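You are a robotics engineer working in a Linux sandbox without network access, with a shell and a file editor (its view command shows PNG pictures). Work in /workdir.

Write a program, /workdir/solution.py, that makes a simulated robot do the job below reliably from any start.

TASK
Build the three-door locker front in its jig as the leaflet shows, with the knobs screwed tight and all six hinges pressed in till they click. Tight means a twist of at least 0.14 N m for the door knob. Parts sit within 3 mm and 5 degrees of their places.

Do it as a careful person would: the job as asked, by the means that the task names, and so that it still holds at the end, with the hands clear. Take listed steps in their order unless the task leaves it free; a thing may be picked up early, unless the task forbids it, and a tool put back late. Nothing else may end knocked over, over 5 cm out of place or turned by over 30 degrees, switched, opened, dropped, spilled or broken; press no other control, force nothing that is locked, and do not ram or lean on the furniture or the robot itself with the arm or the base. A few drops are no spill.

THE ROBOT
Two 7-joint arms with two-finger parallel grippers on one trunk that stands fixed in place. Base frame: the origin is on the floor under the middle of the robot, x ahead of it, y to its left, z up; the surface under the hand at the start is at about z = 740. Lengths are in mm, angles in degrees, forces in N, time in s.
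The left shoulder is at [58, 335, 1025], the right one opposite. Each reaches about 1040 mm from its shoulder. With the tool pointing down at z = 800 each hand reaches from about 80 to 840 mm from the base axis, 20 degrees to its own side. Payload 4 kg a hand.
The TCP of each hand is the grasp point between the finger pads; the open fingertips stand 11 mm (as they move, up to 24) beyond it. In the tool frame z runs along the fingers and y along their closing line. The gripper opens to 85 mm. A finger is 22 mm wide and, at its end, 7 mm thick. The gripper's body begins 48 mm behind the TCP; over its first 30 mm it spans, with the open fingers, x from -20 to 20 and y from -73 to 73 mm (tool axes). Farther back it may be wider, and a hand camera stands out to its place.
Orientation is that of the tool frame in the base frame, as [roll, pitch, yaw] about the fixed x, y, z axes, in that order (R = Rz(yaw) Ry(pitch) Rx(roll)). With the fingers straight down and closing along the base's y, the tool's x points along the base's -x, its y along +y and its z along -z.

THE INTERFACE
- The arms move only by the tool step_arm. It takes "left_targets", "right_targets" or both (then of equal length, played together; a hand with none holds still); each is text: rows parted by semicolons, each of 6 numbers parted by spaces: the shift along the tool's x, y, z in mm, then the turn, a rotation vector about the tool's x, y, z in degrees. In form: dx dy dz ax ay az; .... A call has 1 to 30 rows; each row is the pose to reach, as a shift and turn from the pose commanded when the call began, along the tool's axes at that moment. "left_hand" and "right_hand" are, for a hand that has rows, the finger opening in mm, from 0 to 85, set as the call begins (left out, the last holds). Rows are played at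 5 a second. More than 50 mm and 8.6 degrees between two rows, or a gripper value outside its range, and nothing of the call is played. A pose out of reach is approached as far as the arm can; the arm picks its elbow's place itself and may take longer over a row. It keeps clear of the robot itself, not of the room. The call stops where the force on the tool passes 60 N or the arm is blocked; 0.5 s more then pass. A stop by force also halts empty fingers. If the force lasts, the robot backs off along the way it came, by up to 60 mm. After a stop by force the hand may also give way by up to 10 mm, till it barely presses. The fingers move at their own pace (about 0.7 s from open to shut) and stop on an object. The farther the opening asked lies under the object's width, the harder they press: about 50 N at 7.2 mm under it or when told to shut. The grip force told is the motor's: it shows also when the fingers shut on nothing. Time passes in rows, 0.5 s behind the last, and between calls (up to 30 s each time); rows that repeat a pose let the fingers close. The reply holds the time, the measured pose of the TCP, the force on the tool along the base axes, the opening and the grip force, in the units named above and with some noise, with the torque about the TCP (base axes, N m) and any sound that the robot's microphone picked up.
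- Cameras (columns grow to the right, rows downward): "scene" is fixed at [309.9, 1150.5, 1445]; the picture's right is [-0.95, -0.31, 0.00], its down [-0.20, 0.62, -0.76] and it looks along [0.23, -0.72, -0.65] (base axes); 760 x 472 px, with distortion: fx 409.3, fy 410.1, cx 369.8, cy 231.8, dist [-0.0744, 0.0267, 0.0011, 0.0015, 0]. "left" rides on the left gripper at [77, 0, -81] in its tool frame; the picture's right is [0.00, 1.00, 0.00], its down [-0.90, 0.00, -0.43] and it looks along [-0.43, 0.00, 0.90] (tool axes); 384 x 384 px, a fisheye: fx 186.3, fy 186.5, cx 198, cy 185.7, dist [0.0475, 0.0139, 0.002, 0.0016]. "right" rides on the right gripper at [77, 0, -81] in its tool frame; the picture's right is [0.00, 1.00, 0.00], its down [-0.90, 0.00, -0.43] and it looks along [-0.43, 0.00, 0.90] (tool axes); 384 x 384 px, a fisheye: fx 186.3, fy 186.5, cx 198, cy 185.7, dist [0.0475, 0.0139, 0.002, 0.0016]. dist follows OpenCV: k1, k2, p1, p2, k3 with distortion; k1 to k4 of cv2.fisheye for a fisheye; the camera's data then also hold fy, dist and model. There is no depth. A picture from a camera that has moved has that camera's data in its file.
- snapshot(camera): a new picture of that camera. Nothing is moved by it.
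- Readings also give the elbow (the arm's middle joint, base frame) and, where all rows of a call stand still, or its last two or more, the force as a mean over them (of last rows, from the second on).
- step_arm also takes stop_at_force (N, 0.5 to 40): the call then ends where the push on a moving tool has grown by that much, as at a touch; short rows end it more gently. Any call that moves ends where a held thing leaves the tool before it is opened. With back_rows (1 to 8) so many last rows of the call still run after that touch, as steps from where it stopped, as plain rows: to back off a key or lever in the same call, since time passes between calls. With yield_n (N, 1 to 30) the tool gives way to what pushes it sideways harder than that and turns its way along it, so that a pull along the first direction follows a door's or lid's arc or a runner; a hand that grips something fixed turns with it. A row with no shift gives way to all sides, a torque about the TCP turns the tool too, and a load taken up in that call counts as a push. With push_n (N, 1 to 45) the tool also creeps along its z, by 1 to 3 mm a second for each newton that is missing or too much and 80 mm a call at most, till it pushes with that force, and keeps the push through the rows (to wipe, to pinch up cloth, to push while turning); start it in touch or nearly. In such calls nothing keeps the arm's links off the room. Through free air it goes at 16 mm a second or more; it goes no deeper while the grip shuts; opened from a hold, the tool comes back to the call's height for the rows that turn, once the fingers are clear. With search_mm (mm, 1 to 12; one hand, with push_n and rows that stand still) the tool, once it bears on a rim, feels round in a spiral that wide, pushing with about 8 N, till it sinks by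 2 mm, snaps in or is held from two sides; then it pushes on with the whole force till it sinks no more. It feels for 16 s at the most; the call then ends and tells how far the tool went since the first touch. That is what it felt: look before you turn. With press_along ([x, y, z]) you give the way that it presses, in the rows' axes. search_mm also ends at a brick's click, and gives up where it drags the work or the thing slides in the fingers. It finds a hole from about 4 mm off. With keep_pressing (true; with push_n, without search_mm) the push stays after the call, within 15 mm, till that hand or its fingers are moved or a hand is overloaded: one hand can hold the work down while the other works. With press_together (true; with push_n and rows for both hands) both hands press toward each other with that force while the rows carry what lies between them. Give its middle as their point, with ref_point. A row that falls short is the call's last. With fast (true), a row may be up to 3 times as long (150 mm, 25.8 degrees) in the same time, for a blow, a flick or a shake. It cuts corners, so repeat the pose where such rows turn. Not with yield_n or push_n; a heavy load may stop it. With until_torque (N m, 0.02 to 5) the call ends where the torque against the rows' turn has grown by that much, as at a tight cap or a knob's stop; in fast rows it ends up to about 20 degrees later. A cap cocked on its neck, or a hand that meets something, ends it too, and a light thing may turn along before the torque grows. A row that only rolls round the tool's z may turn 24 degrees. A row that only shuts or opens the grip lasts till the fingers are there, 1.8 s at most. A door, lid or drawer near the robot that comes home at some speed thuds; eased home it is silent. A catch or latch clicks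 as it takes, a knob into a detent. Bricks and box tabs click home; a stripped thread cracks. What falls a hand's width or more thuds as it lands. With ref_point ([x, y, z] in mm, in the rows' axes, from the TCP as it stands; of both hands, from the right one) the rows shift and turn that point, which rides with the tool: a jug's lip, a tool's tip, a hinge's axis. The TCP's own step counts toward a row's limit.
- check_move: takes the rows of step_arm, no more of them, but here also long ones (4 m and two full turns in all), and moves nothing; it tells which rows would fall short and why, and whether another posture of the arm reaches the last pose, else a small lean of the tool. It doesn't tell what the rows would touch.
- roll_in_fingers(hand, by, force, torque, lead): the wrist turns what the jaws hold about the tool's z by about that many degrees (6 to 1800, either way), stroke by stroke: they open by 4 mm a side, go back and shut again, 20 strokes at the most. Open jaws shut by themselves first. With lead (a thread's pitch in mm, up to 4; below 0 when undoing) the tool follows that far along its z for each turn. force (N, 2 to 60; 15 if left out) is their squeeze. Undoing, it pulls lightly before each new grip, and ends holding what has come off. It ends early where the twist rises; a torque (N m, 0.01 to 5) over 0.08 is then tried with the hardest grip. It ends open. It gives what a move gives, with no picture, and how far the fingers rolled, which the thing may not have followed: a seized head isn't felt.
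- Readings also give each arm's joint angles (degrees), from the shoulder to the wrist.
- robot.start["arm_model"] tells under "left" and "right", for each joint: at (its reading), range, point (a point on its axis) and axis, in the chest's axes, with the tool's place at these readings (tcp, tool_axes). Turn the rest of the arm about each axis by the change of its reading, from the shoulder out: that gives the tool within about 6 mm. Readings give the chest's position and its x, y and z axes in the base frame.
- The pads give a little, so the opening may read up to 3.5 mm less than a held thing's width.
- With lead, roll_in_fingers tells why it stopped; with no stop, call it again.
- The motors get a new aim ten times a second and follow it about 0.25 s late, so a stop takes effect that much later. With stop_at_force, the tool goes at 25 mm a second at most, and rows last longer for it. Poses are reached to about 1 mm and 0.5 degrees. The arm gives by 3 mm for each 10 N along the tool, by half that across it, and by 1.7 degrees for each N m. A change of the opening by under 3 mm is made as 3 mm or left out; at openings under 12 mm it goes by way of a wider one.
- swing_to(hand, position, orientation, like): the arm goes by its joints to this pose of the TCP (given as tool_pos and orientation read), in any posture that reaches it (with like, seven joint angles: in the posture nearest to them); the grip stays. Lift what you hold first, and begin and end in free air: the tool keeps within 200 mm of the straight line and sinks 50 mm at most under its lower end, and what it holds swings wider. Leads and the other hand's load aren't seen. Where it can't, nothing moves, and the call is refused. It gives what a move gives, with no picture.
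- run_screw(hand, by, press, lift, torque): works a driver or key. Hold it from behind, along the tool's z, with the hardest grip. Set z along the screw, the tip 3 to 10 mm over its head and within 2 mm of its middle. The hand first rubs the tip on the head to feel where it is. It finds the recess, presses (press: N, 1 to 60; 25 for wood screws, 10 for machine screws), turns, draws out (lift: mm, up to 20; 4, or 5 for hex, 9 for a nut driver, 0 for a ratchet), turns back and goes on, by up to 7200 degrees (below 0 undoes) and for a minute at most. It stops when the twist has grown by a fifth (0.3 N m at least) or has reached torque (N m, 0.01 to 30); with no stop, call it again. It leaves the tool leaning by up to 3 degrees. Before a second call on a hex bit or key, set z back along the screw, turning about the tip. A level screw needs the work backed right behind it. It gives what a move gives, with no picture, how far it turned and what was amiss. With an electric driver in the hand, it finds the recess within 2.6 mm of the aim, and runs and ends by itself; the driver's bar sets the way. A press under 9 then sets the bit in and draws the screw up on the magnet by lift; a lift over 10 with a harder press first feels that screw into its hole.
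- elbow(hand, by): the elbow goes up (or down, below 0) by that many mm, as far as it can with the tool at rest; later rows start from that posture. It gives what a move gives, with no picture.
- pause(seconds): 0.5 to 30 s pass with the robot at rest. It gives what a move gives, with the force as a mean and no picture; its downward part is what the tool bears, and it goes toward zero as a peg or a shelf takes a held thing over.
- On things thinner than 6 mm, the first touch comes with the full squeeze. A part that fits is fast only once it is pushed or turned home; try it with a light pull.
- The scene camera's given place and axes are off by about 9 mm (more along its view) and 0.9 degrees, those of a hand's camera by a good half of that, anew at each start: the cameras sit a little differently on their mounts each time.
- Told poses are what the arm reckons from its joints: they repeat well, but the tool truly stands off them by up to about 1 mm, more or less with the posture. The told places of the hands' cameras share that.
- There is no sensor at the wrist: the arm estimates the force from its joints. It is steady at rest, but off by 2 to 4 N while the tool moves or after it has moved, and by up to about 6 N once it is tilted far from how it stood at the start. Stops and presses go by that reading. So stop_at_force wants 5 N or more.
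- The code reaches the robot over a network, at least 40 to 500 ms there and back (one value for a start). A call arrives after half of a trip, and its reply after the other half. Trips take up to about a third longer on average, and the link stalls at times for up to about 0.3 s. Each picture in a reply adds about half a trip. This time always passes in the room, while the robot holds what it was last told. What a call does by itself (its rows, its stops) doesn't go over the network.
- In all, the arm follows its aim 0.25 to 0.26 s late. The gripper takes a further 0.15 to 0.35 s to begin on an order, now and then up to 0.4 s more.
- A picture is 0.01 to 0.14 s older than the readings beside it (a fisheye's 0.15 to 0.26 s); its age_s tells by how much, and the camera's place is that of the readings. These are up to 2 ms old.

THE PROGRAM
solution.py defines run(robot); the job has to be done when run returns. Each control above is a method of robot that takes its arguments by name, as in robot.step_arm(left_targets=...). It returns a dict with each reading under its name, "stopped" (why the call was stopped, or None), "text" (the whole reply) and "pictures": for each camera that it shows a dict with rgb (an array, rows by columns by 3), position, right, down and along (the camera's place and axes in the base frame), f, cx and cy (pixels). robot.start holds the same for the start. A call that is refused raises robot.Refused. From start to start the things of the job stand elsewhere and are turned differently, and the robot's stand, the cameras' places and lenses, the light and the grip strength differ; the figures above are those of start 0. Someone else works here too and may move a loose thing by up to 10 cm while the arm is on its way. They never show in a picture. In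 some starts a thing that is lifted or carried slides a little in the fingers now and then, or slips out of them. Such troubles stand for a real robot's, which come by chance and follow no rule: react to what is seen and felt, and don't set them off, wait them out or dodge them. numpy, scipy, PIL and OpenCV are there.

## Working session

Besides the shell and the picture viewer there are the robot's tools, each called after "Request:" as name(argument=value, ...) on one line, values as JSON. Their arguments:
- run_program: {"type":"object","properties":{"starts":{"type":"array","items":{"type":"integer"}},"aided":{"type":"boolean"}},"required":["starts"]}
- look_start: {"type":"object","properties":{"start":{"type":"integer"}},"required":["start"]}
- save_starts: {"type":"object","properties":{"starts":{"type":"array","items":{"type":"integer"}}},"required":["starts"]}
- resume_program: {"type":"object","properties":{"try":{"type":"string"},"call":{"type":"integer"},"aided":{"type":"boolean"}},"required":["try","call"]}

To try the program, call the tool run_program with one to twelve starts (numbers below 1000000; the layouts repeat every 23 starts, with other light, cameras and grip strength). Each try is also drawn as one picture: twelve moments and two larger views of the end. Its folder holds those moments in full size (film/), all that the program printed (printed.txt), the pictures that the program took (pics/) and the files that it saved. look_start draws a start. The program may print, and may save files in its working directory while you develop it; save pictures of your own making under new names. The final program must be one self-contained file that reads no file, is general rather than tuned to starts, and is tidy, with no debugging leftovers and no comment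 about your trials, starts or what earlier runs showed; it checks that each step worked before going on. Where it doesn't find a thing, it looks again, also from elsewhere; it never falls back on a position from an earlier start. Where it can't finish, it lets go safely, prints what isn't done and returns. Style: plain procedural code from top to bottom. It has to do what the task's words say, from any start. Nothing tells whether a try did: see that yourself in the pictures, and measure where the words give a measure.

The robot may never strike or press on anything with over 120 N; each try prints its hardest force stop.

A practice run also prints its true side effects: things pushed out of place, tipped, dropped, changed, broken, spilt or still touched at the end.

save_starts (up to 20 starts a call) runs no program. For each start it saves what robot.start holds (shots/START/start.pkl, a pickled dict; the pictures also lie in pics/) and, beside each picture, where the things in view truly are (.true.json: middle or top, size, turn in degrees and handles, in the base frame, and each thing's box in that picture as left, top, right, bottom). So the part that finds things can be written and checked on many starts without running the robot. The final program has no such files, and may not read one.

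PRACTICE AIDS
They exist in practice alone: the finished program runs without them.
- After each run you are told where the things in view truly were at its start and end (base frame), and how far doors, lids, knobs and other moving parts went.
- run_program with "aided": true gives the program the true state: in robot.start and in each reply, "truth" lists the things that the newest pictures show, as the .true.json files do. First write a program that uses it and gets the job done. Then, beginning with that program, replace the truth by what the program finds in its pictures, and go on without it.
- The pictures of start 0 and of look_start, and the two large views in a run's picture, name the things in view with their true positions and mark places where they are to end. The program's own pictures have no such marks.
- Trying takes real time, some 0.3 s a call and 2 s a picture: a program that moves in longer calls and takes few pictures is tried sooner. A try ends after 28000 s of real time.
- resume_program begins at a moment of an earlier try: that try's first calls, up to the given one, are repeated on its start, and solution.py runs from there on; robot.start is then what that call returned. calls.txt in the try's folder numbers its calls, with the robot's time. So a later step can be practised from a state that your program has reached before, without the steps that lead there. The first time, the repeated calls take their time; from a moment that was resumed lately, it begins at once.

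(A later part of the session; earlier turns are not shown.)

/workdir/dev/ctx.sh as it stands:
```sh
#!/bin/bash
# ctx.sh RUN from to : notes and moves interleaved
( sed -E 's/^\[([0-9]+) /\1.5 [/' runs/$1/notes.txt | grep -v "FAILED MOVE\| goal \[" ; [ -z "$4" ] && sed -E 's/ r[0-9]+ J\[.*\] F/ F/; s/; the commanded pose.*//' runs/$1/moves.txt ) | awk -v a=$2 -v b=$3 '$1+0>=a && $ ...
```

```bash
cd /workdir && dev/ctx.sh 023_start19 300 560 1 | head -120
```

```text
300.5 [t910 v76] take knob [-0. -0.38 -0.2 0. 0.1 -0.3 ] 29.6
305.5 [t921 v76] down [-0.21 -0.29 9.2 0. 0. -0.02]
306.5 [t939 v76] search [-1.77 -0.54 4. -0.24 -0.21 -0.52]
307.5 [t1004 v76] roll [505.4, 458.4, 802.4] [179.8, 0.5, 169.3] F [0.2, 1.1, -0.1] M [-0.22, -0.17, -0.13] w 42.50 ['fingers rolled: 880.0', 'strokes: 6']
308.5 [t1065 v76] roll [503.9, 457.6, 801.3] [-179.8, 0.0, 169.5] F [0.7, 0.5, -0.6] M [-0.01, -0.09, -0.19] w 42.80 ['fingers rolled: 720.0', 'strokes: 5']
309.5 [t1131 v76] roll [503.2, 457.7, 801.2] [179.5, -0.1, -35.9] F [0.4, 0.5, 0.6] M [-0.06, -0.14, -0.11] w 41.50 ['fingers rolled: 553.0', 'strokes: 6', 'stopped: the 
313.5 [t1137 v77] verify knob [-0.32 -1.2 1.41 0. 0. 0. ] 0.99
313.5 [t1137 v77] step hinge fit right 0 [ 399.58 -279.81] [625.09 16. ] 0.00
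316.5 [t1146 v78] mark [-12.25 0.79] 0.93
316.5 [t1146 v78] mark [11.04 0.37] 0.98
318.5 [t1150 v79] inspect hinge [-0.5 0.04 0. 0. 0. 0.19] 0.95
321.5 [t1156 v79] take hinge [ 0.22 -0.57 -0.31 0.2 -0.1 0.07] 32.0
323.5 [t1161 v79] SETBACK the right hand did not get where it was sent (stopped in row 9 (right hand): the held thing left the tool; the commanded pose is now the measure
333.5 [t1173 v83] examined hinge [ 499.51 -128.03] [ 496.51 -127.03 751. ] 0.00 0.85
333.5 [t1173 v83] step hinge fit right 0 [ 324.91 -279.53] [625.09 16. ] 0.00
335.5 [t1178 v84] mark [-11.85 0.87] 0.93
335.5 [t1178 v84] mark [11.3 0.43] 0.98
337.5 [t1182 v85] inspect hinge [ 0.25 -0.12 0. 0. 0. 0.03] 0.95
340.5 [t1189 v85] take hinge [ 0.34 -0.06 -0.21 -0. -0.1 -0.13] 32.0
344.5 [t1197 v86] load hinge [-0.38 0.1 0.17 -0.08 -1.87 0.14] 0.88
346.5 [t1201 v86] down [ 0.23 0.24 -0.81 -0.18 -0.27 0.03]
346.5 [t1201 v86] askew -1.10 -1.07
350.5 [t1205 v87] verify hinge [ 0. 0.16 -2.72 0.6 -0.22 -0.36] 0.91
354.5 [t1218 v87] pressed -1.30 -2.80 [-15.5 -10.6 45.6] heard: snap
356.5 [t1222 v87] stays heard: snap
356.5 [t1222 v87] step hinge fit left 0 [ 399.72 -156.31] [624.99 308. ] 0.00
360.5 [t1234 v88] mark [-12.91 0.94] 0.93
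360.5 [t1234 v88] mark [11.29 0.65] 0.98
362.5 [t1239 v89] inspect hinge [-1.23 -0.03 0. 0. 0. -0.11] 0.86
365.5 [t1245 v89] take hinge [ 1.01 0.36 -0.31 0. 0.1 -0.36] 32.0
369.5 [t1254 v90] load hinge [ 0.09 -0.14 0.7 0. -0.41 -0.34] 0.88
371.5 [t1258 v90] down [ 0.48 -0.16 -0.59 -0.1 -0.11 0.04]
371.5 [t1258 v90] askew -0.70 -0.66
375.5 [t1263 v91] verify hinge [ 1.08 -0.17 -1.14 -0.01 0.07 0.2 ] 0.81
378.5 [t1271 v91] pressed -0.80 -2.20 [-16.6 1.9 45.5] heard: snap
380.5 [t1274 v91] stays heard: snap
380.5 [t1274 v91] step hinge fit left 0 [ 398.47 -218.71] [625.02 212. ] 0.00
382.5 [t1276 v92] mark [-12.14 0.65] 0.98
382.5 [t1276 v92] mark [11.22 0.63] 0.98
384.5 [t1281 v93] inspect hinge [-0.08 0.68 0. 0. 0. 0.34] 0.95
387.5 [t1287 v93] take hinge [ 0.01 0.17 0.39 0.3 -0.3 0.14] 32.0
391.5 [t1296 v94] load hinge [ 0.22 -0.05 0.3 -0.14 -0.49 -0.2 ] 0.88
393.5 [t1300 v94] down [ 0.02 -0.45 -0.7 -0.04 0.11 -0.06]
393.5 [t1300 v94] askew -0.07 -0.12
397.5 [t1304 v95] verify hinge [ 0.46 -0.53 -1.48 -0.74 0.8 0.19] 0.91
400.5 [t1312 v95] pressed -0.60 -2.10 [-15.6 6. 45.4] heard: snap
402.5 [t1315 v95] stays heard: snap
402.5 [t1315 v95] step hinge fit left 0 [ 323.87 -156.28] [624.96 408. ] 0.00
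404.5 [t1318 v96] mark [-11.67 2.54] 0.98
404.5 [t1318 v96] mark [11.29 1.03] 0.98
406.5 [t1323 v97] inspect hinge [0.59 0.19 0. 0. 0. 0.25] 0.95
409.5 [t1330 v97] take hinge [-0.66 0.21 -0.11 0.1 0.3 0.12] 32.0
413.5 [t1340 v98] load hinge [ 0.05 -0.09 0.52 0.08 -0.38 -0.07] 0.88
415.5 [t1344 v98] down [-0.12 -1.11 -0.59 0.08 0.22 0.19]
415.5 [t1344 v98] askew -3.78 -3.59
420.5 [t1350 v99] verify hinge [ 0.22 -1.14 -1.18 1.29 0.47 3.85] 0.86
423.5 [t1358 v99] pressed -0.80 -2.30 [-16.1 -0.7 45.4] heard: snap
425.5 [t1361 v99] stays heard: snap
425.5 [t1361 v99] step hinge fit left 4 [ 496.51 -127.03] [625.06 112. ] 0.00
427.5 [t1365 v100] mark [-12.46 0.99] 0.93
427.5 [t1365 v100] mark [11.33 0.65] 0.98
429.5 [t1368 v101] inspect hinge [-0.02 -0.27 0. 0. 0. 0.13] 0.58
432.5 [t1375 v101] take hinge [-0.21 -1.02 0.12 0.2 -0. -0.37] 42.2
436.5 [t1382 v102] load hinge [-0.16 1.26 -0.87 -1.58 -0.11 0.17] 0.60
439.5 [t1386 v102] down [ 0.71 0.29 5.99 -0.28 -0.11 -0.03]
440.5 [t1404 v102] search [ 5.72 3.63 5.37 0.22 -0.31 -0.83]
445.5 [t1409 v103] load hinge [ 0.04 0.67 -0.38 -1.12 -0.04 -0.01] 0.61
447.5 [t1413 v103] down [0.11 0.23 5.39 0.3 0.05 0.67]
448.5 [t1430 v103] search [-3.1 5.05 4.79 -0.4 -0.15 -0.94]
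453.5 [t1434 v104] load hinge [-0.05 0.08 -0.14 -0.41 0.26 -0.21] 0.60
456.5 [t1439 v104] down [ 0.29 0.09 4.85 -0.2 0.21 -0.75]
457.5 [t1457 v104] search [ 2.1 -4.27 4.05 -0.41 -0.79 -0.9 ]
459.5 [t1459 v104] SETBACK a hinge does not go into its place
461.5 [t1468 v104] laid [-0.41 0.23 -2.45 0.1 -0.09 0.33]
474.5 [t1492 v108] examined hinge [352.51 -74.03] [352.01 -75.03 751. ] 0.00 0.83
474.5 [t1492 v108] step hinge fit left 0 [ 324.74 -218.51] [625.06 112. ] 0.00
477.5 [t1504 v109] mark [-14.01 0.41] 0.98
477.5 [t1504 v109] mark [10.9 0.5] 0.98
479.5 [t1508 v110] inspect hinge [-0.23 0.25 0. 0. 0. 0.02] 0.91
482.5 [t1515 v110] take hinge [-0.01 0.35 -0.41 -0.1 0.4 -0.07] 32.0
486.5 [t1523 v111] load hinge [-0.17 -0.12 0.18 -0.08 -0.35 -0.02] 0.88
488.5 [t1526 v111] down [ 0.05 0.18 7.48 -0.18 -0.14 -0.23]
489.5 [t1529 v111] search [ 0.11 -0.14 1.38 0.02 -0.55 -0.33]
489.5 [t1529 v111] askew 0.18 -0.14
493.5 [t1534 v112] verify hinge [ 1.3 -0.13 -1.21 -0.42 0.76 -0.19] 0.81
496.5 [t1542 v112] pressed -0.80 -2.20 [-15.3 7.1 45.2] heard: snap
498.5 [t1544 v112] stays heard: snap
498.5 [t1544 v112] step hinge fit left 0 [352.01 -75.03] [624.92 504. ] 0.00
500.5 [t1548 v113] mark [-12.41 0.61] 0.93
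500.5 [t1548 v113] mark [11.13 0.32] 0.98
502.5 [t1553 v114] inspect hinge [ 0.87 0.5 0. 0. 0. -0.34] 0.71
505.5 [t1559 v114] take hinge [ 0.56 -0.53 -0.91 0.1 -0.1 -0.04] 23.5
505.5 [t1559 v114] SETBACK the fingers missed a hinge
516.5 [t1580 v118] examined hinge [352.51 -74.03] [351.51 -75.03 751. ] 0.00 0.84
516.5 [t1580 v118] step hinge fit left 0 [351.51 -75.03] [624.92 504. ] 0.00
519.5 [t1590 v119] mark [-12.08 0.54] 0.98
519.5 [t1590 v119] mark [11.52 0.28] 0.98
521.5 [t1594 v120] inspect hinge [ 2.22 -0.05 0. 0. 0. 0.02] 0.30
521.5 [t1594 v120] SETBACK a hinge is not where it was
530.5 [t1612 v124] examined hinge [352.51 -74.03] [352.01 -75.03 751. ] 0.00 0.83
530.5 [t1612 v124] step hinge fit left 0 [352.01 -75.03] [624.92 504. ] 0.00
533.5 [t1621 v125] mark [-12.53 0.81] 0.98
533.5 [t1621 v125] mark [11.35 0.53] 0.98
535.5 [t1626 v126] inspect hinge [ 4.26 0.5 0. 0. 0. -0.44] 0.31
535.5 [t1626 v126] SETBACK a hinge is not where it was
544.5 [t1643 v130] examined hinge [352.51 -74.03] [352.01 -75.03 747.96] 178.00 0.84
544.5 [t1643 v130] step hinge relay left 21.50 [352.01 -75.03] [352.51 861.97] 178.00
547.5 [t1659 v131] inspect hinge [ 0. -0.5 0. 0. -0. 0. ] 0.89
550.5 [t1665 v131] take hinge [ 0.59 0.27 -0.51 0. -0. -0.4 ] 32.0
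554.5 [t1681 v131] laid [ 0.26 0.31 0.19 -0.3 0.1 -0.09]
```

```bash
cd /workdir && dev/ctx.sh 023_start21 240 400 1 | head -120; cat runs/023_start21/printed.txt | tail -30
```

```text
242.5 [t414 v68] down [-0.1 0.22 5. -0.2 0. -0.06]
243.5 [t480 v68] roll [503.7, 64.3, 804.7] [179.9, 0.0, -140.1] F [0.7, 0.0, 0.7] M [0.08, 0.18, -0.15] w 42.30 ['fingers rolled: 950.0', 'strokes: 6']
244.5 [t546 v68] roll [503.9, 64.9, 803.6] [179.3, -0.4, -140.1] F [2.5, 0.6, 0.1] M [-0.14, 0.59, -0.19] w 42.90 ['fingers rolled: 720.0', 'strokes: 5']
245.5 [t606 v68] roll [504.4, 65.4, 802.1] [-179.3, 0.4, -36.8] F [0.0, 1.3, 0.3] M [-0.26, 0.17, -0.16] w 43.50 ['fingers rolled: 476.0', 'strokes: 5', 'stopped: the twi
249.5 [t610 v69] verify knob [-0.57 -0.32 1.15 0. 0. 0. ] 0.99
249.5 [t610 v69] step knob relay right 0 [ 706.39 -172.13] [351.68 -73.45] 0.00
251.5 [t615 v70] inspect knob [0.18 0.02 0. 0. 0. 0. ] 0.74
254.5 [t622 v70] take knob [-0.05 -0.68 0.3 -0.2 0.1 0. ] 29.6
256.5 [t626 v70] SETBACK the right hand did not get where it was sent (stopped in row 10 (right hand): the held thing left the tool; the commanded pose is now the measure
266.5 [t641 v74] examined knob [ 555.68 -136.45] [ 556.18 -138.95 746. ] 180.00 0.84
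266.5 [t641 v74] step knob relay right 55.50 [ 556.18 -138.95] [321.68 43.55] 80.00
268.5 [t648 v75] inspect knob [ -1.38 -3.55 -0. -0. -0. -30. ] 0.89
270.5 [t653 v75] SETBACK the fingers met something at a knob
280.5 [t669 v79] examined knob [ 558.68 -136.45] [ 555.68 -138.45 746. ] 180.00 0.84
280.5 [t669 v79] step knob relay left 55.50 [ 555.68 -138.45] [321.68 43.55] 80.00
283.5 [t682 v80] inspect knob [-2.31 -4.35 -0. 0. -0. 20. ] 0.85
283.5 [t682 v80] step knob relay right 55.50 [ 557.68 -142.95] [321.68 43.55] 80.00
286.5 [t695 v81] inspect knob [ 0.61 1.37 0. 0. -0. 20. ] 0.87
286.5 [t695 v81] step knob relay right 55.50 [ 557.68 -141.45] [321.68 43.55] 80.00
288.5 [t699 v82] inspect knob [ -1.05 -0.37 0. -0. 0. -10. ] 0.85
288.5 [t699 v82] step knob relay left 55.50 [ 558.18 -142.45] [321.68 43.55] 80.00
291.5 [t712 v83] inspect knob [ 0.83 -0.56 0. -0. 0. -4. ] 0.86
291.5 [t712 v83] step knob relay right 55.50 [ 557.18 -142.45] [321.68 43.55] 80.00
293.5 [t726 v83] SETBACK the right hand did not get where it was sent (out of reach)
301.5 [t738 v87] examined knob [ 558.68 -139.45] [ 556.18 -138.95 746. ] 180.00 0.85
301.5 [t738 v87] step knob relay right 55.50 [ 556.18 -138.95] [321.68 43.55] 80.00
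303.5 [t745 v88] inspect knob [ -1.14 -2.68 -0. -0. 0. -16. ] 0.89
303.5 [t745 v88] step knob relay left 55.50 [ 557.68 -141.45] [321.68 43.55] 80.00
306.5 [t760 v89] inspect knob [ 1.07 -1.17 0. 0. 0. 6. ] 0.89
306.5 [t760 v89] step knob relay right 55.50 [ 557.18 -142.95] [321.68 43.55] 80.00
309.5 [t773 v90] inspect knob [-1.11 0.17 0. 0. 0. 2. ] 0.88
311.5 [t778 v90] SETBACK the fingers met something at a knob
321.5 [t794 v94] examined knob [ 558.68 -136.45] [ 556.18 -138.45 746. ] 180.00 0.85
321.5 [t794 v94] step knob relay right 55.50 [ 556.18 -138.45] [321.68 43.55] 80.00
323.5 [t800 v95] inspect knob [-0.96 -3.21 -0. -0. 0. -6. ] 0.89
325.5 [t805 v95] SETBACK the fingers met something at a knob
335.5 [t821 v99] examined knob [ 558.68 -136.45] [ 556.18 -138.95 746. ] 180.00 0.85
335.5 [t821 v99] step knob relay right 55.50 [ 556.18 -138.95] [321.68 43.55] 80.00
337.5 [t828 v100] inspect knob [-1.68 -3.19 -0. -0. 0. -0. ] 0.87
339.5 [t834 v100] SETBACK the fingers met something at a knob
349.5 [t850 v104] examined knob [ 558.68 -136.45] [ 556.68 -138.95 746. ] 180.00 0.85
349.5 [t850 v104] step knob relay right 55.50 [ 556.68 -138.95] [321.68 43.55] 80.00
351.5 [t857 v105] inspect knob [ -0.15 -2.55 -0. -0. -0. -20. ] 0.89
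351.5 [t857 v105] step knob relay right 19.22 [ 557.18 -141.45] [321.68 43.55] 180.00
354.5 [t867 v106] inspect knob [ -0.47 0.88 0. -0. 0. -20. ] 0.91
357.5 [t874 v106] take knob [-0.21 -0.26 -0.89 0. -0.1 0.4 ] 29.6
360.5 [t886 v106] laid [ 0.4 -0.08 -0. -0.17 -0.14 0.1 ]
Setback: the right hand did not get where it was sent (stopped in row 10 (right hand): the held thing left the tool; the commanded pose is now the measured one).
Setback: the fingers met something at a knob.
Setback: the right hand did not get where it was sent (out of reach).
Setback: the fingers met something at a knob.
Setback: the fingers met something at a knob.
Setback: the fingers met something at a knob.
Stopped: 2 of the 3 knobs could not be fitted. Not done: knobs, hinges.
```

```bash
cd /workdir && cat dev/crop.py dev/zoom.py dev/show.py dev/L.py; python3 dev/crop.py 023_start19 352 -75 748 60 106 107 108 114 116 117 118 120
```

```text
"crop.py RUN x y z size n n ... : top-view crops"
exec(open('/workdir/dev/L.py').read())
V=load(sys.argv[1]); x,y,z,w=map(float,sys.argv[2:6]); ns=[int(n) for n in sys.argv[6:]]
if not ns: ns=[v['n'] for v in steepest(V,level(x,y,z))[:3]]
ims=[topim(V[n],x,y,z,w,w,w/330) for n in ns]
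for n,im in zip(ns,ims): cv2.putText(im,str(n),(5,15),0,0.5,(255,255,255),1)
cv2.imwrite('/workdir/m.png',np.hstack(ims))
"zoom.py RUN  n:x:y:z ... : zoomed crops facing the camera"
exec(open('/workdir/dev/L.py').read())
V=load(sys.argv[1]); ims=[]
for a in sys.argv[2:]:
    n,*p=map(float,a.split(':')); v=V[int(n)]; p=np.array(p)
    C=camera_of(v)[:3,3]; z=p-C; z/=np.linalg.norm(z); x=np.cross(z,UP); x/=np.linalg.norm(x); y=np.cross(z,x)
    u,w=np.meshgrid(np.arange(-35,35,.28),np.arange(-35,35,.28)); m=pixels(v,p+u[...,None]*x+w[...,None]*y).astype(np.float32)
    im=cv2.remap(v['rgb'],m[...,0],m[...,1],cv2.INTER_CUBIC)[:,:,::-1]; im=(255*(im/255)**.6).astype(np.uint8).copy(); cv2.putText(im,f'{int(n)} {np.degrees(np.arcsin(-z[2])):.0f}',(5,15),0,0.5,(255,255,255),1); ims.append(im)
while len(ims)%5 and len(ims)>5: ims.append(ims[0]*0)
cv2.imwrite('/workdir/m.png',np.vstack([np.hstack(ims[i:i+5]) for i in range(0,len(ims),5)]))
exec(open('/workdir/dev/L.py').read())
d=pickle.load(open(f'/workdir/runs/{sys.argv[1]}/log.pkl','rb')); state.update(d['state']); V=d['views']; ims=[]
sc=2 if len(sys.argv)<7 else 1.3
for n in sys.argv[2:]:
    v=V[int(n)]; im=cv2.resize(v['rgb'][:,:,::-1],None,fx=sc,fy=sc,interpolation=cv2.INTER_CUBIC)
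    if 'dbg' in v and not n.startswith('0'): draw(v,SHAPES[v['dbg'][0]] if isinstance(v['dbg'][0],str) else v['dbg'][0],v['dbg'][1],sc,im)
    cv2.putText(im,f"{n} {v['stack'][-2:]}",(5,20),0,0.5,(255,255,255),1); ims.append(im)
c=2 if len(ims)<5 else 3
while len(ims)%c and len(ims)>1: ims.append(ims[0]*0)
cv2.imwrite('/workdir/m.png',np.vstack([np.hstack(ims[i:i+c]) for i in range(0,len(ims),c)]))
import sys,pickle,json,glob,numpy as np,cv2
sys.path.insert(0,'/workdir/dev')
from geo import mont
src=''.join(open(f).read() for f in sorted(glob.glob('/workdir/src/[0-9]*.py')))
exec(compile(src,'all.py','exec'))
np.set_printoptions(suppress=True,precision=2,linewidth=200)
def load(run):
    d=pickle.load(open(f'/workdir/runs/{run}/log.pkl','rb')); state.clear(); state.update(d['state']); return d['views']
def topim(view,x,y,z,w,h,res):
    "up=+x right=-y"
    u,v=np.meshgrid(np.arange(int(w/res))*res,np.arange(int(h/res))*res)
    P=np.stack([x+h/2-v,y+w/2-u,0*u+z],-1); m=pixels(view,P).astype(np.float32)
    return cv2.remap(view['rgb'],m[...,0],m[...,1],cv2.INTER_CUBIC)[:,:,::-1].copy()
def mosaic(views,area,z,cell):
    pts=grid_points(area,z,cell); tot=0;W=1e-12
    for view in views:
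        where=pixels(view,pts); ray=camera_of(view)[:3,3]-pts
        w=((sample(clear_pixels(view),where)>0.99)*(ray[...,2]/np.linalg.norm(ray,axis=-1))**16)[...,None]
        tot=tot+w*sample(view['rgb'],where);W=W+w
    return np.clip(tot/W,0,255).astype(np.uint8)[::-1,::-1,::-1].copy()
def load(run):
    d=pickle.load(open(f'/workdir/runs/{run}/log.pkl','rb')); state.clear(); state.update(d['state'])
    for v in d['views']:
        if 'hidden' not in v: v['hidden']=[carried(v['tool'], box_points(*box, 12)) for box in gripper_boxes(v['opening'])]
    return d['views']
def truth(s):
    seen={}
    for n in range(s%23,130,23):
        for f in glob.glob(f'/workdir/shots/{n}/pics/*.true.json'):
            for t in json.load(open(f))['things']:
                if not any(k[0]==t['name'] and np.hypot(k[1][0]-t['centre'][0],k[1][1]-t['centre'][1])<5 for k in seen): seen[(t['name'],tuple(t['centre']))]=t
    return list(seen.values())
def jig_of(s):
    d=min([t['centre'] for t in truth(s) if t['name']=='locker door'],key=lambda c:c[1]); return level(round(d[0]+10,-1),round(d[1]+478,-1),BOARD)
def draw(view,shape,pose,scale=3,im=None,col=(0,255,255)):
    if im is None:
        im=cv2.resize(view['rgb'][:,:,::-1],None,fx=scale,fy=scale,interpolation=cv2.INTER_CUBIC)
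        m=cv2.resize(clear_pixels(view),None,fx=scale,fy=scale,interpolation=cv2.INTER_NEAREST); cv2.drawContours(im,cv2.findContours(m,cv2.RETR_LIST,cv2.CHAIN_APPROX_NONE)[0],-1,(255,0,0),1)
    if shape is not None:
        for p in pixels(view,carried(pose,shape['outline'][:,:3])): cv2.circle(im,tuple(int(round(v)) for v in (p+0.5)*scale-0.5),1,col,-1)
    return im
def note(*a): print(*a)
```

View /workdir/m.png

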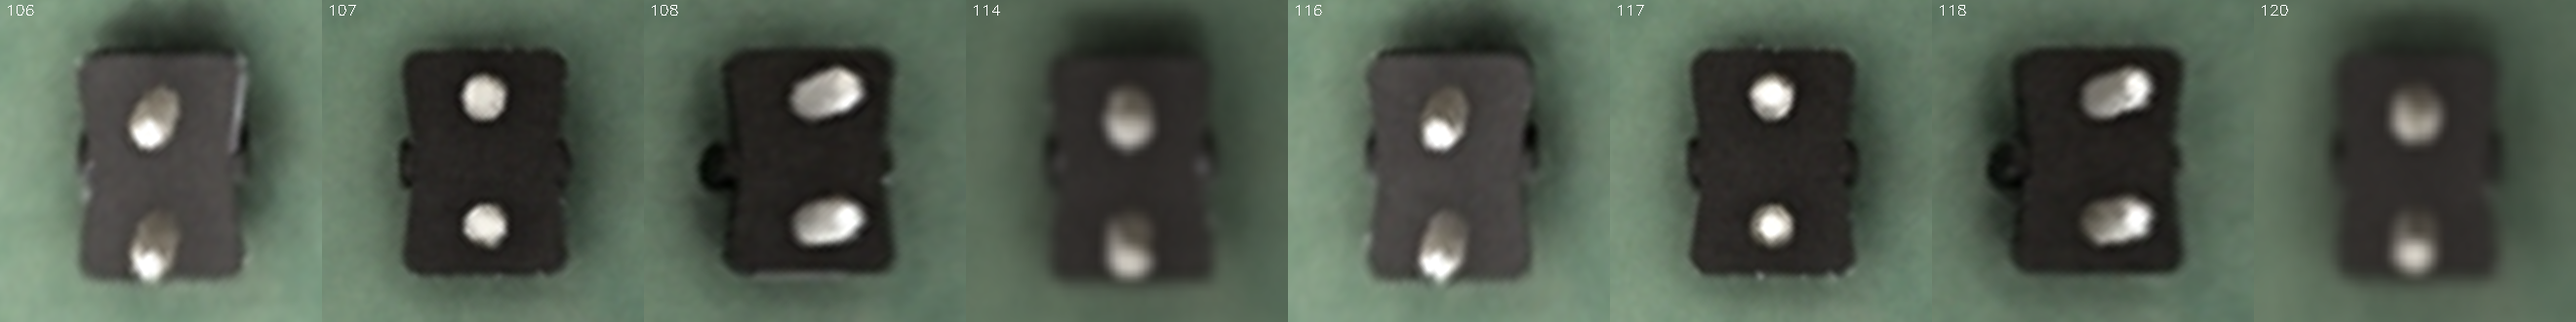

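```bash
cd /workdir && dev/ctx.sh 023_start19 554 2000 1 | grep -v " mark " | head -70; tail -5 runs/023_start19/printed.txt
```

```text
554.5 [t1681 v131] laid [ 0.26 0.31 0.19 -0.3 0.1 -0.09]
564.5 [t1693 v135] examined hinge [352.51 861.97] [352.01 861.47 751. ] 0.00 0.80
564.5 [t1693 v135] step hinge fit left 0 [352.01 861.47] [624.92 504. ] 0.00
568.5 [t1702 v137] inspect hinge [ 0.02 0.47 0. 0. 0. -0.08] 0.78
571.5 [t1709 v137] take hinge [ 0.37 -0.11 -0.91 0.2 0. 0.22] 24.5
571.5 [t1709 v137] SETBACK the fingers missed a hinge
581.5 [t1721 v141] examined hinge [352.51 861.97] [352.01 861.97 751. ] 0.00 0.80
581.5 [t1721 v141] step hinge fit left 0 [352.01 861.97] [624.92 504. ] 0.00
585.5 [t1731 v143] inspect hinge [ 0.24 -0.27 0. 0. 0. 0.27] 0.81
588.5 [t1738 v143] take hinge [ 0.59 -0.17 -0.81 0.1 0.1 0.17] 24.5
588.5 [t1738 v143] SETBACK the fingers missed a hinge
598.5 [t1750 v147] examined hinge [352.51 861.97] [352.01 861.97 751. ] 0.00 0.79
598.5 [t1750 v147] step hinge fit left 0 [352.01 861.97] [624.92 504. ] 0.00
602.5 [t1760 v149] inspect hinge [ 2.06 -1.02 0. 0. 0. -1.46] 0.41
602.5 [t1760 v149] SETBACK a hinge is not where it was
610.5 [t1769 v153] examined hinge [352.51 861.97] [351.51 862.47 751. ] 0.00 0.81
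610.5 [t1769 v153] step hinge fit left 0 [351.51 862.47] [624.92 504. ] 0.00
614.5 [t1778 v155] inspect hinge [0.33 0.07 0. 0. 0. 0.2 ] 0.71
617.5 [t1785 v155] take hinge [ 0.25 0.54 -1.01 -0.1 0.1 0.3 ] 24.5
617.5 [t1785 v155] SETBACK the fingers missed a hinge
627.5 [t1797 v159] examined hinge [352.51 861.97] [352.01 861.97 751. ] 0.00 0.80
627.5 [t1797 v159] step hinge fit left 0 [352.01 861.97] [624.92 504. ] 0.00
631.5 [t1807 v161] inspect hinge [ 0.34 -0.51 0. 0. 0. 0.17] 0.68
634.5 [t1813 v161] take hinge [-0.01 0.25 -0.01 -0.3 -0.2 0.07] 24.5
634.5 [t1813 v161] SETBACK the fingers missed a hinge
644.5 [t1827 v165] examined hinge [310.51 894.97] [309.51 895.47 751. ] 0.00 0.80
644.5 [t1827 v165] step hinge fit left 0 [309.51 895.47] [624.92 504. ] 0.00
648.5 [t1837 v167] inspect hinge [-0.53 0.49 0. 0. 0. 0.65] 0.70
651.5 [t1843 v167] take hinge [-0.22 -0.47 -0.91 -0.1 0.4 -0.05] 24.5
651.5 [t1843 v167] SETBACK the fingers missed a hinge
661.5 [t1856 v171] examined hinge [310.51 897.97] [309.01 895.97 751. ] 0.00 0.80
661.5 [t1856 v171] step hinge fit left 0 [309.01 895.97] [624.92 504. ] 0.00
665.5 [t1866 v173] inspect hinge [ 0.37 -0.75 0. 0. 0. 0.43] 0.74
668.5 [t1872 v173] take hinge [ 0.39 -0.07 -1.21 0.3 0.1 -0.57] 21.8
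668.5 [t1872 v173] SETBACK the fingers missed a hinge
678.5 [t1885 v177] examined hinge [307.51 897.97] [308.01 896.47 751. ] 0.00 0.81
678.5 [t1885 v177] step hinge fit left 0 [308.01 896.47] [624.92 504. ] 0.00
682.5 [t1895 v179] inspect hinge [ 0.29 -0.08 0. 0. 0. -0.01] 0.82
685.5 [t1902 v179] take hinge [ 0. 0.13 -1.01 -0.2 -0.1 -0.01] 23.5
685.5 [t1902 v179] SETBACK the fingers missed a hinge
695.5 [t1914 v183] examined hinge [307.51 897.97] [308.51 896.47 751. ] 0.00 0.79
695.5 [t1914 v183] step hinge fit left 0 [308.51 896.47] [624.92 504. ] 0.00
699.5 [t1925 v185] inspect hinge [ 0.39 -0.41 0. 0. 0. -0.48] 0.68
702.5 [t1932 v185] take hinge [ 0.04 0.14 -1.11 -0. -0. 0.22] 23.5
702.5 [t1932 v185] SETBACK the fingers missed a hinge
712.5 [t1944 v189] examined hinge [307.51 897.97] [308.01 896.47 751. ] 0.00 0.81
712.5 [t1944 v189] step hinge fit left 0 [308.01 896.47] [624.92 504. ] 0.00
716.5 [t1954 v191] inspect hinge [-0.41 0.24 0. 0. 0. -0.7 ] 0.70
719.5 [t1961 v191] take hinge [ 0.24 0.1 -0.91 -0.2 -0. 0.2 ] 23.5
719.5 [t1961 v191] SETBACK the fingers missed a hinge
Setback: the fingers missed a hinge.
Setback: the fingers missed a hinge.
Setback: the fingers missed a hinge.
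Setback: the fingers missed a hinge.
Stopped: 1 of the 6 hinges could not be fitted. Not done: hinges.
```

```bash
cd /workdir && dev/ctx.sh 023_start21 266 271; dev/ctx.sh 023_start21 291 293; dev/ctx.sh 023_start21 309 311;  dev/ctx.sh 023_start21 337 339; python3 dev/crop.py 023_start21 556 -139 748 160 72 73 74 75 80 81
```

```text
266.5 [t641 v74] examined knob [ 555.68 -136.45] [ 556.18 -138.95 746. ] 180.00 0.84
266.5 [t641 v74] step knob relay right 55.50 [ 556.18 -138.95] [321.68 43.55] 80.00
267 t648 travel/move step r [544.6 -57.3 807.3] [-267. 60. 0.] F[2.8 2.1 1.2] w60.9 
268.5 [t648 v75] inspect knob [ -1.38 -3.55 -0. -0. -0. -30. ] 0.89
269 t651 grasp/move step r [ 537.6 -111. 775.2] [-238. 60. 0.] F[-0.9 -0.9 2.5] w44.7 
270 t653 carry_out/grasp step r [ 543.2 -119.7 770.5] [-238. 60. 0.] F[-0.1 -1.2 1.8] w44.7 ["stopped in row 6 (right hand): the force on the tool changed by as much as w
270.5 [t653 v75] SETBACK the fingers met something at a knob
271 t655 install/let_go step r [ 543.3 -119.3 770.4] [-238. 60. 0.] F[-0.2 -0.7 1.4] w54.8 
291.5 [t712 v83] inspect knob [ 0.83 -0.56 0. -0. 0. -4. ] 0.86
291.5 [t712 v83] step knob relay right 55.50 [ 557.18 -142.45] [321.68 43.55] 80.00
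292 t720 travel/move step l [400.3 730.2 952.2] [180. -0. -0.] F[ 0.2 0.1 -0.6] w60.3 
293 t726 travel/move step r [533.6 -64.7 952.4] [-269. 60. -1.] F[1.7 1.4 1.8] w60.9 ['right hand out of reach, approached as far as the arm can: row 14 (row 14: joint 6 
309.5 [t773 v90] inspect knob [-1.11 0.17 0. 0. 0. 2. ] 0.88
310 t775 grasp/move step r [ 548.3 -107.1 775.2] [-254. 60. -0.] F[1.7 1.4 3. ] w44.7 
311 t778 carry_out/grasp step r [ 552. -119.6 769.4] [-254. 59. -0.] F[ 0.4 -0.7 4.7] w44.4 ["stopped in row 8 (right hand): the force on the tool changed by as much as w
337.5 [t828 v100] inspect knob [-1.68 -3.19 -0. -0. 0. -0. ] 0.87
338 t831 grasp/move step r [ 553.7 -105.6 775.3] [-264. 60. 0.] F[-0.9 0.2 2. ] w44.7 
339 t834 carry_out/grasp step r [ 555.2 -117. 769.9] [-264. 60. -0.] F[-0.1 1.4 1.7] w44.7 ["stopped in row 6 (right hand): the force on the tool changed by as much as wa
```

View /workdir/m.png

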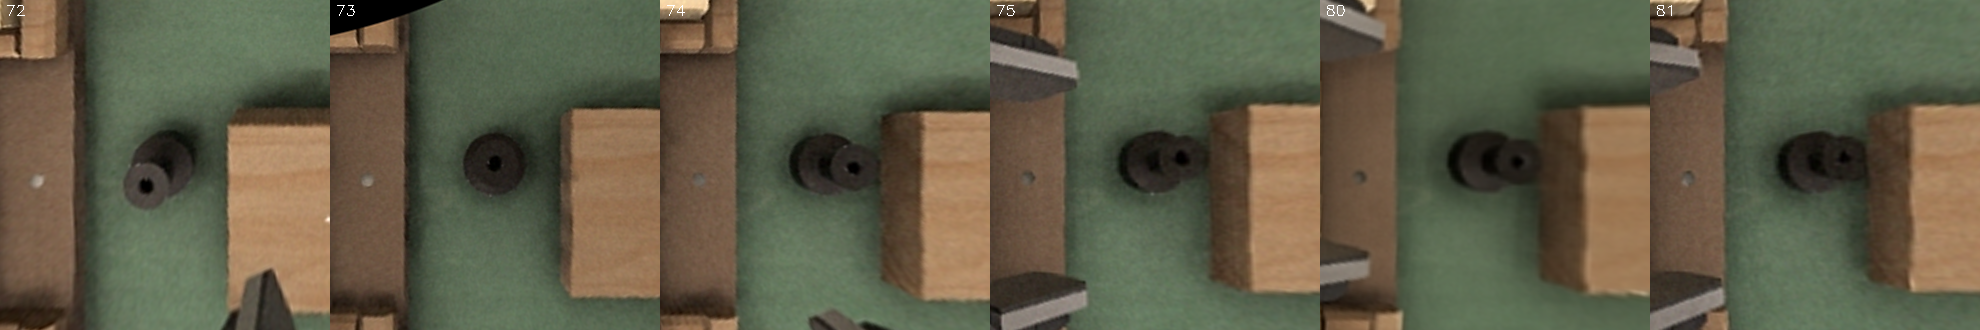

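```bash
cd /workdir && grep -H "examined" runs/0{18,19,20,21,22,23}_*/notes.txt | sed 's/runs\///; s/\/notes.txt//' | grep -v "023_start19.*v1[4-9]\|023_start21" | cut -c1-170; cat dev/t5.py | head -30
```

```text
019_start0:[241 t642 v3] examined hinge [327.34  59.06] [321.21  79.56 750.93] 36.55 0.84
019_start0:[251 t667 v7] examined hinge [393.34  59.06] [393.34  72.06 750.58] 33.00 0.56
019_start0:[258 t682 v10] examined hinge [369.34 -12.94] [367.84  -4.44 747.76] 160.00 0.89
019_start0:[266 t694 v14] examined hinge [ 282.34 -108.94] [ 279.84 -108.94  750.58] 33.00 0.54
019_start0:[286 t726 v23] examined hinge [ 555.34 -114.94] [ 553.34 -111.94  747.76] 160.00 0.85
019_start0:[294 t739 v27] examined hinge [ 285.34 -111.94] [ 279.84 -109.94  750.58] 33.00 0.54
019_start0:[300 t748 v30] examined hinge [435.34 -96.94] [464.34 -98.44 762.  ] 0.00 0.08
019_start0:[319 t782 v39] examined hinge [405.34 161.06] [397.84 156.06 747.76] 160.00 0.81
019_start0:[329 t807 v43] examined knob [273.34 299.06] [242.84 289.56 755.22] 72.00 0.33
019_start0:[335 t816 v46] examined knob [273.34 254.06] [240.34 236.06 755.22] 72.00 0.34
019_start0:[341 t823 v49] examined knob [522.34 182.06] [556.34 142.06 787.  ] 0.00 0.74
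019_start0:[363 t866 v59] examined knob [393.34  71.06] [392.84  66.56 746.  ] 180.00 0.86
019_start0:[373 t888 v63] examined knob [270.34 185.06] [242.34 169.06 755.22] 72.00 0.46
019_start0:[379 t897 v66] examined knob [270.34 245.06] [241.34 228.06 755.22] 72.00 0.33
019_start0:[385 t906 v69] examined knob [270.34 215.06] [243.84 201.06 755.22] 72.00 0.46
019_start0:[406 t944 v78] examined knob [ 288.34 -108.94] [ 279.34 -110.44  755.22] 72.00 0.76
019_start0:[447 t1208 v86] examined knob [ 354.34 -348.94] [ 353.34 -349.44  760.  ] 0.00 0.85
019_start0:[486 t1481 v94] examined knob [354.34 278.06] [353.34 277.56 746.  ] 180.00 0.84
019_start0:[504 t1518 v99] examined knob [351.34 293.06] [351.34 285.56 755.22] 72.00 0.78
019_start0:[522 t1551 v104] examined knob [354.34 278.06] [354.34 277.56 760.  ] 0.00 0.83
019_start0:[630 t1938 v124] examined hinge [ 564.34 -102.94] [ 562.84 -101.94  747.76] 160.00 0.82
019_start0:[649 t1984 v129] examined hinge [321.34 254.06] [320.84 253.06 752.58] 7.00 0.84
019_start0:[695 t2073 v136] examined hinge [636.34  20.06] [637.34  19.06 778.58] 4.99 0.79
019_start0:[707 t2089 v141] examined hinge [636.34  20.06] [637.34  19.06 778.58] 6.40 0.79
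019_start0:[719 t2104 v146] examined hinge [636.34  20.06] [637.84  19.06 779.08] 7.28 0.79
019_start0:[731 t2120 v151] examined hinge [636.34  20.06] [637.34  19.06 778.08] 6.40 0.79
019_start0:[743 t2135 v156] examined hinge [636.34  20.06] [637.34  19.06 778.58] 7.28 0.80
019_start0:[755 t2151 v161] examined hinge [636.34  20.06] [637.34  19.06 778.58] 5.38 0.80
019_start0:[767 t2166 v166] examined hinge [636.34  20.06] [637.34  19.56 778.08] 4.99 0.80
019_start0:[779 t2181 v171] examined hinge [636.34  20.06] [637.34  19.06 778.58] 5.00 0.80
019_start0:[791 t2196 v176] examined hinge [636.34  20.06] [637.34  19.06 778.08] 5.38 0.80
019_start0:[803 t2211 v181] examined hinge [636.34  20.06] [637.34  19.06 778.58] 5.80 0.79
019_start0:[815 t2227 v186] examined hinge [633.34  20.06] [637.84  19.06 778.58] 4.12 0.80
022_start11:[341 t981 v85] examined knob [402.   -73.57] [402.5  -73.07 760.  ] 0.00 0.85
022_start11:[371 t1220 v92] examined hinge [ 450.   -277.57] [ 449.   -279.57  756.  ] 0.00 0.87
022_start11:[384 t1240 v96] examined hinge [ 375.   -217.57] [ 375.   -217.57  756.  ] 0.00 0.87
022_start11:[392 t1251 v100] examined hinge [ 375.   -154.57] [ 375.   -155.57  756.  ] 0.00 0.87
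022_start11:[400 t1262 v104] examined hinge [ 450.   -217.57] [ 449.5  -217.57  756.  ] 0.00 0.87
022_start11:[408 t1272 v108] examined hinge [ 450.   -154.57] [ 449.   -155.57  756.  ] 0.00 0.87
022_start11:[419 t1288 v112] examined hinge [ 450.   -217.57] [ 449.   -217.57  756.  ] 0.00 0.87
022_start11:[432 t1306 v116] examined hinge [ 375.   -154.57] [ 375.5  -155.57  756.  ] 0.00 0.87
022_start11:[440 t1316 v120] examined hinge [ 450.   -154.57] [ 449.   -155.57  756.  ] 0.00 0.87
022_start11:[451 t1331 v124] examined hinge [ 450.   -154.57] [ 449.   -155.57  756.  ] 0.00 0.88
022_start11:[462 t1346 v128] examined hinge [ 450.   -154.57] [ 449.   -155.57  756.  ] 0.00 0.87
022_start11:[473 t1360 v132] examined hinge [ 450.   -154.57] [ 449.5  -155.57  756.  ] 0.00 0.87
022_start11:[484 t1376 v136] examined hinge [ 450.   -154.57] [ 449.   -155.57  756.  ] 0.00 0.87
022_start11:[495 t1390 v140] examined hinge [ 453.   -154.57] [ 449.   -155.57  756.  ] 0.00 0.88
022_start13:[181 t283 v64] examined stile [795.1  640.32] [793.28 640.93 758.  ] 0.00 0.84
022_start13:[196 t306 v69] examined stile [780.1  613.32] [778.58 613.   758.  ] 0.00 0.99
022_start13:[261 t414 v85] examined stile [ 822.1  -265.68] [ 820.2 -266.5  758. ] 0.00 0.99
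022_start13:[409 t850 v119] examined knob [438.1  -43.68] [439.6  -42.68 746.  ] 180.00 0.87
022_start13:[428 t893 v124] examined knob [375.1  130.32] [375.1  125.32 755.22] 72.00 0.76
022_start13:[446 t926 v129] examined knob [372.1  121.32] [372.6  120.82 760.  ] 0.00 0.80
022_start13:[507 t1407 v140] examined hinge [ 450.1  -280.68] [ 449.1  -280.18  756.  ] 0.00 0.86
022_start13:[520 t1424 v144] examined hinge [ 450.1  -154.68] [ 449.1  -156.18  756.  ] 0.00 0.86
022_start13:[528 t1434 v148] examined hinge [ 450.1  -217.68] [ 449.1  -218.18  756.  ] 0.00 0.86
022_start13:[536 t1443 v152] examined hinge [ 375.1  -154.68] [ 375.1  -156.18  756.  ] 0.00 0.86
022_start13:[544 t1454 v156] examined hinge [ 375.1  -280.68] [ 375.1  -279.68  756.  ] 0.00 0.87
022_start13:[552 t1463 v160] examined hinge [ 375.1  -217.68] [ 375.1  -217.68  756.  ] 0.00 0.86
022_start13:[611 t1567 v172] examined hinge [ 375.1  -280.68] [ 375.1  -280.18  756.  ] 0.00 0.87
022_start13:[626 t1595 v176] examined hinge [ 375.1  -217.68] [ 375.6  -218.18  756.  ] 0.00 0.86
022_start13:[675 t1692 v190] examined hinge [ 378.1  -154.68] [ 375.6  -156.18  756.  ] 0.00 0.86
022_start13:[721 t1775 v204] examined hinge [ 450.1  -280.68] [ 449.6  -280.18  756.  ] 0.00 0.87
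022_start13:[769 t1863 v218] examined hinge [ 375.1  -277.68] [ 375.6  -280.18  756.  ] 0.00 0.88
022_start17:[125 t268 v41] examined stile [ 826.24 -266.96] [ 826.86 -268.47  758.  ] 0.00 0.99
022_start17:[140 t306 v46] examined stile [844.24 336.04] [844.81 336.46 758.  ] 0.00 0.87
022_start17:[155 t336 v51] examined stile [826.24 345.04] [827.08 345.99 758.  ] 0.00 0.90
022_start17:[236 t530 v70] examined stile [ 889.24 -185.96] [ 888.39 -185.72  758.  ] 0.00 0.99
022_start17:[250 t562 v75] examined stile [ 868.24 -188.96] [ 868.88 -188.41  758.  ] 0.00 0.96
022_start17:[265 t596 v80] examined stile [826.24 -32.96] [826.91 -33.06 758.  ] 0.00 0.96
022_start17:[372 t847 v105] examined door [664.24 162.04] [661.95 160.9  776.98] 7.74 0.77
022_start17:[382 t868 v110] examined door [667.24 162.04] [662.15 161.   776.91] 7.70 0.77
022_start17:[392 t890 v115] examined door [667.24 162.04] [662.04 160.64 777.27] 7.65 0.78
022_start17:[402 t912 v120] examined door [667.24 162.04] [662.01 160.7  776.7 ] 7.70 0.82
022_start17:[412 t932 v125] examined door [667.24 162.04] [662.09 161.03 776.92] 7.65 0.79
022_start17:[422 t954 v130] examined door [667.24 162.04] [662.14 161.04 776.3 ] 7.56 0.81
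022_start17:[432 t976 v135] examined door [667.24 162.04] [662.31 160.99 777.44] 7.58 0.79
022_start17:[442 t998 v140] examined door [667.24 162.04] [663.25 159.65 767.  ] 0.00 0.43
022_start17:[462 t1046 v149] examined door [661.24 162.04] [661.89 161.   776.76] 7.55 0.78
022_start17:[472 t1068 v154] examined door [667.24 162.04] [661.96 160.98 776.24] 7.58 0.75
022_start17:[482 t1089 v159] examined door [667.24 162.04] [662.05 160.91 776.62] 7.51 0.76
022_start17:[492 t1110 v164] examined door [667.24 162.04] [662.21 161.04 777.13] 7.44 0.81
022_start17:[502 t1132 v169] examined door [667.24 162.04] [662.05 161.07 776.79] 7.59 0.79
022_start17:[512 t1153 v174] examined door [667.24 162.04] [662.03 160.9  777.2 ] 7.54 0.80
023_start12:[53 t96 v22] examined knob [ 649. -216.] [ 648.5 -218.   760. ] 0.00 0.85
023_start12:[59 t104 v25] examined knob [ 748. -396.] [ 749. -396.  760.] 0.00 0.81
023_start18:[163 t297 v51] examined stile [751.33 640.4 ] [752.38 638.94 758.  ] 0.00 0.96
023_start18:[315 t917 v83] examined knob [499.33 265.4 ] [504.33 262.4  787.  ] 0.00 0.73
023_start19:[333 t1173 v83] examined hinge [ 499.51 -128.03] [ 496.51 -127.03  751.  ] 0.00 0.85
023_start19:[474 t1492 v108] examined hinge [352.51 -74.03] [352.01 -75.03 751.  ] 0.00 0.83
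023_start19:[516 t1580 v118] examined hinge [352.51 -74.03] [351.51 -75.03 751.  ] 0.00 0.84
023_start19:[530 t1612 v124] examined hinge [352.51 -74.03] [352.01 -75.03 751.  ] 0.00 0.83
023_start19:[544 t1643 v130] examined hinge [352.51 -74.03] [352.01 -75.03 747.96] 178.00 0.84
023_start19:[564 t1693 v135] examined hinge [352.51 861.97] [352.01 861.47 751.  ] 0.00 0.80
023_start22:[82 t159 v31] examined drilled rail [338.03 131.93] [337.47 128.43 758.  ] 0.00 0.94
023_start22:[321 t1173 v85] examined knob [446.26 354.04] [452.76 354.54 787.  ] 0.00 0.75
023_start40:[126 t221 v41] examined stile [ 827.3  -262.99] [ 828.27 -263.86  758.  ] 0.00 0.93
023_start40:[142 t253 v46] examined stile [821.3  340.01] [822.61 338.25 758.  ] 0.00 0.99
023_start40:[159 t281 v51] examined stile [824.3  343.01] [825.23 340.52 758.  ] 0.00 0.99
023_start40:[227 t417 v68] examined stile [ 851.3  -184.99] [ 850.4  -186.93  758.  ] 0.00 0.99
023_start40:[423 t1387 v107] examined hinge [ 425.3  -379.99] [ 425.8  -379.49  756.  ] 0.00 0.86
exec(open('/workdir/dev/L.py').read())
import time
V=load('018_start0'); state['parts']=[p for p in state['parts'] if p['placed']]
for p in state['parts']: p['lost']=False
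base=list(state['parts'])
for kind,rest,n in (('knob',(0,180,0),1),('knob',(0,72,0),4),('hinge',(0,160,0),4),('hinge',(33,0,0),4),('hinge',(88,0,0),2)):
  for xy in ((393,65),(690,200),(530,-120),(350,335),(600,300)):
    o=f'{kind} {rest} {xy}:'; t=time.time()
    for yaw in np.arange(n)*85+10:
        pose=frame((*xy,760),turn((0,0,yaw))@turn(rest)); state['parts']=list(base); pose=set_on(kind,pose,floor_under(pose)); part=dict(kind=kind,pose=pose,placed=False,lost=False); state['parts'].append(part)
        try:
            m=next_move(kind,homes_of(kind)[1:2]); a=tool_angles(m['hand'],pose@m['grip']['pose']); b=tool_angles(m['hand'],m['target']@m['grip']['pose'])
            o+=f" | {m['how'][0]}{m['hand'][0].upper()} c{m['grip']['cost']:.0f} w{m['grip']['width']:.0f} p{a[1]:.0f}>{b[1]:.0f} t{tilt_of(m['target']):.0f}"
        except Trouble: o+=' | FAIL'
    print(o,f'{(time.time()-t)/n:.0f}s')grep: runs/020_*/notes.txt: No such file or directory
grep: runs/021_*/notes.txt: No such file or directory
```

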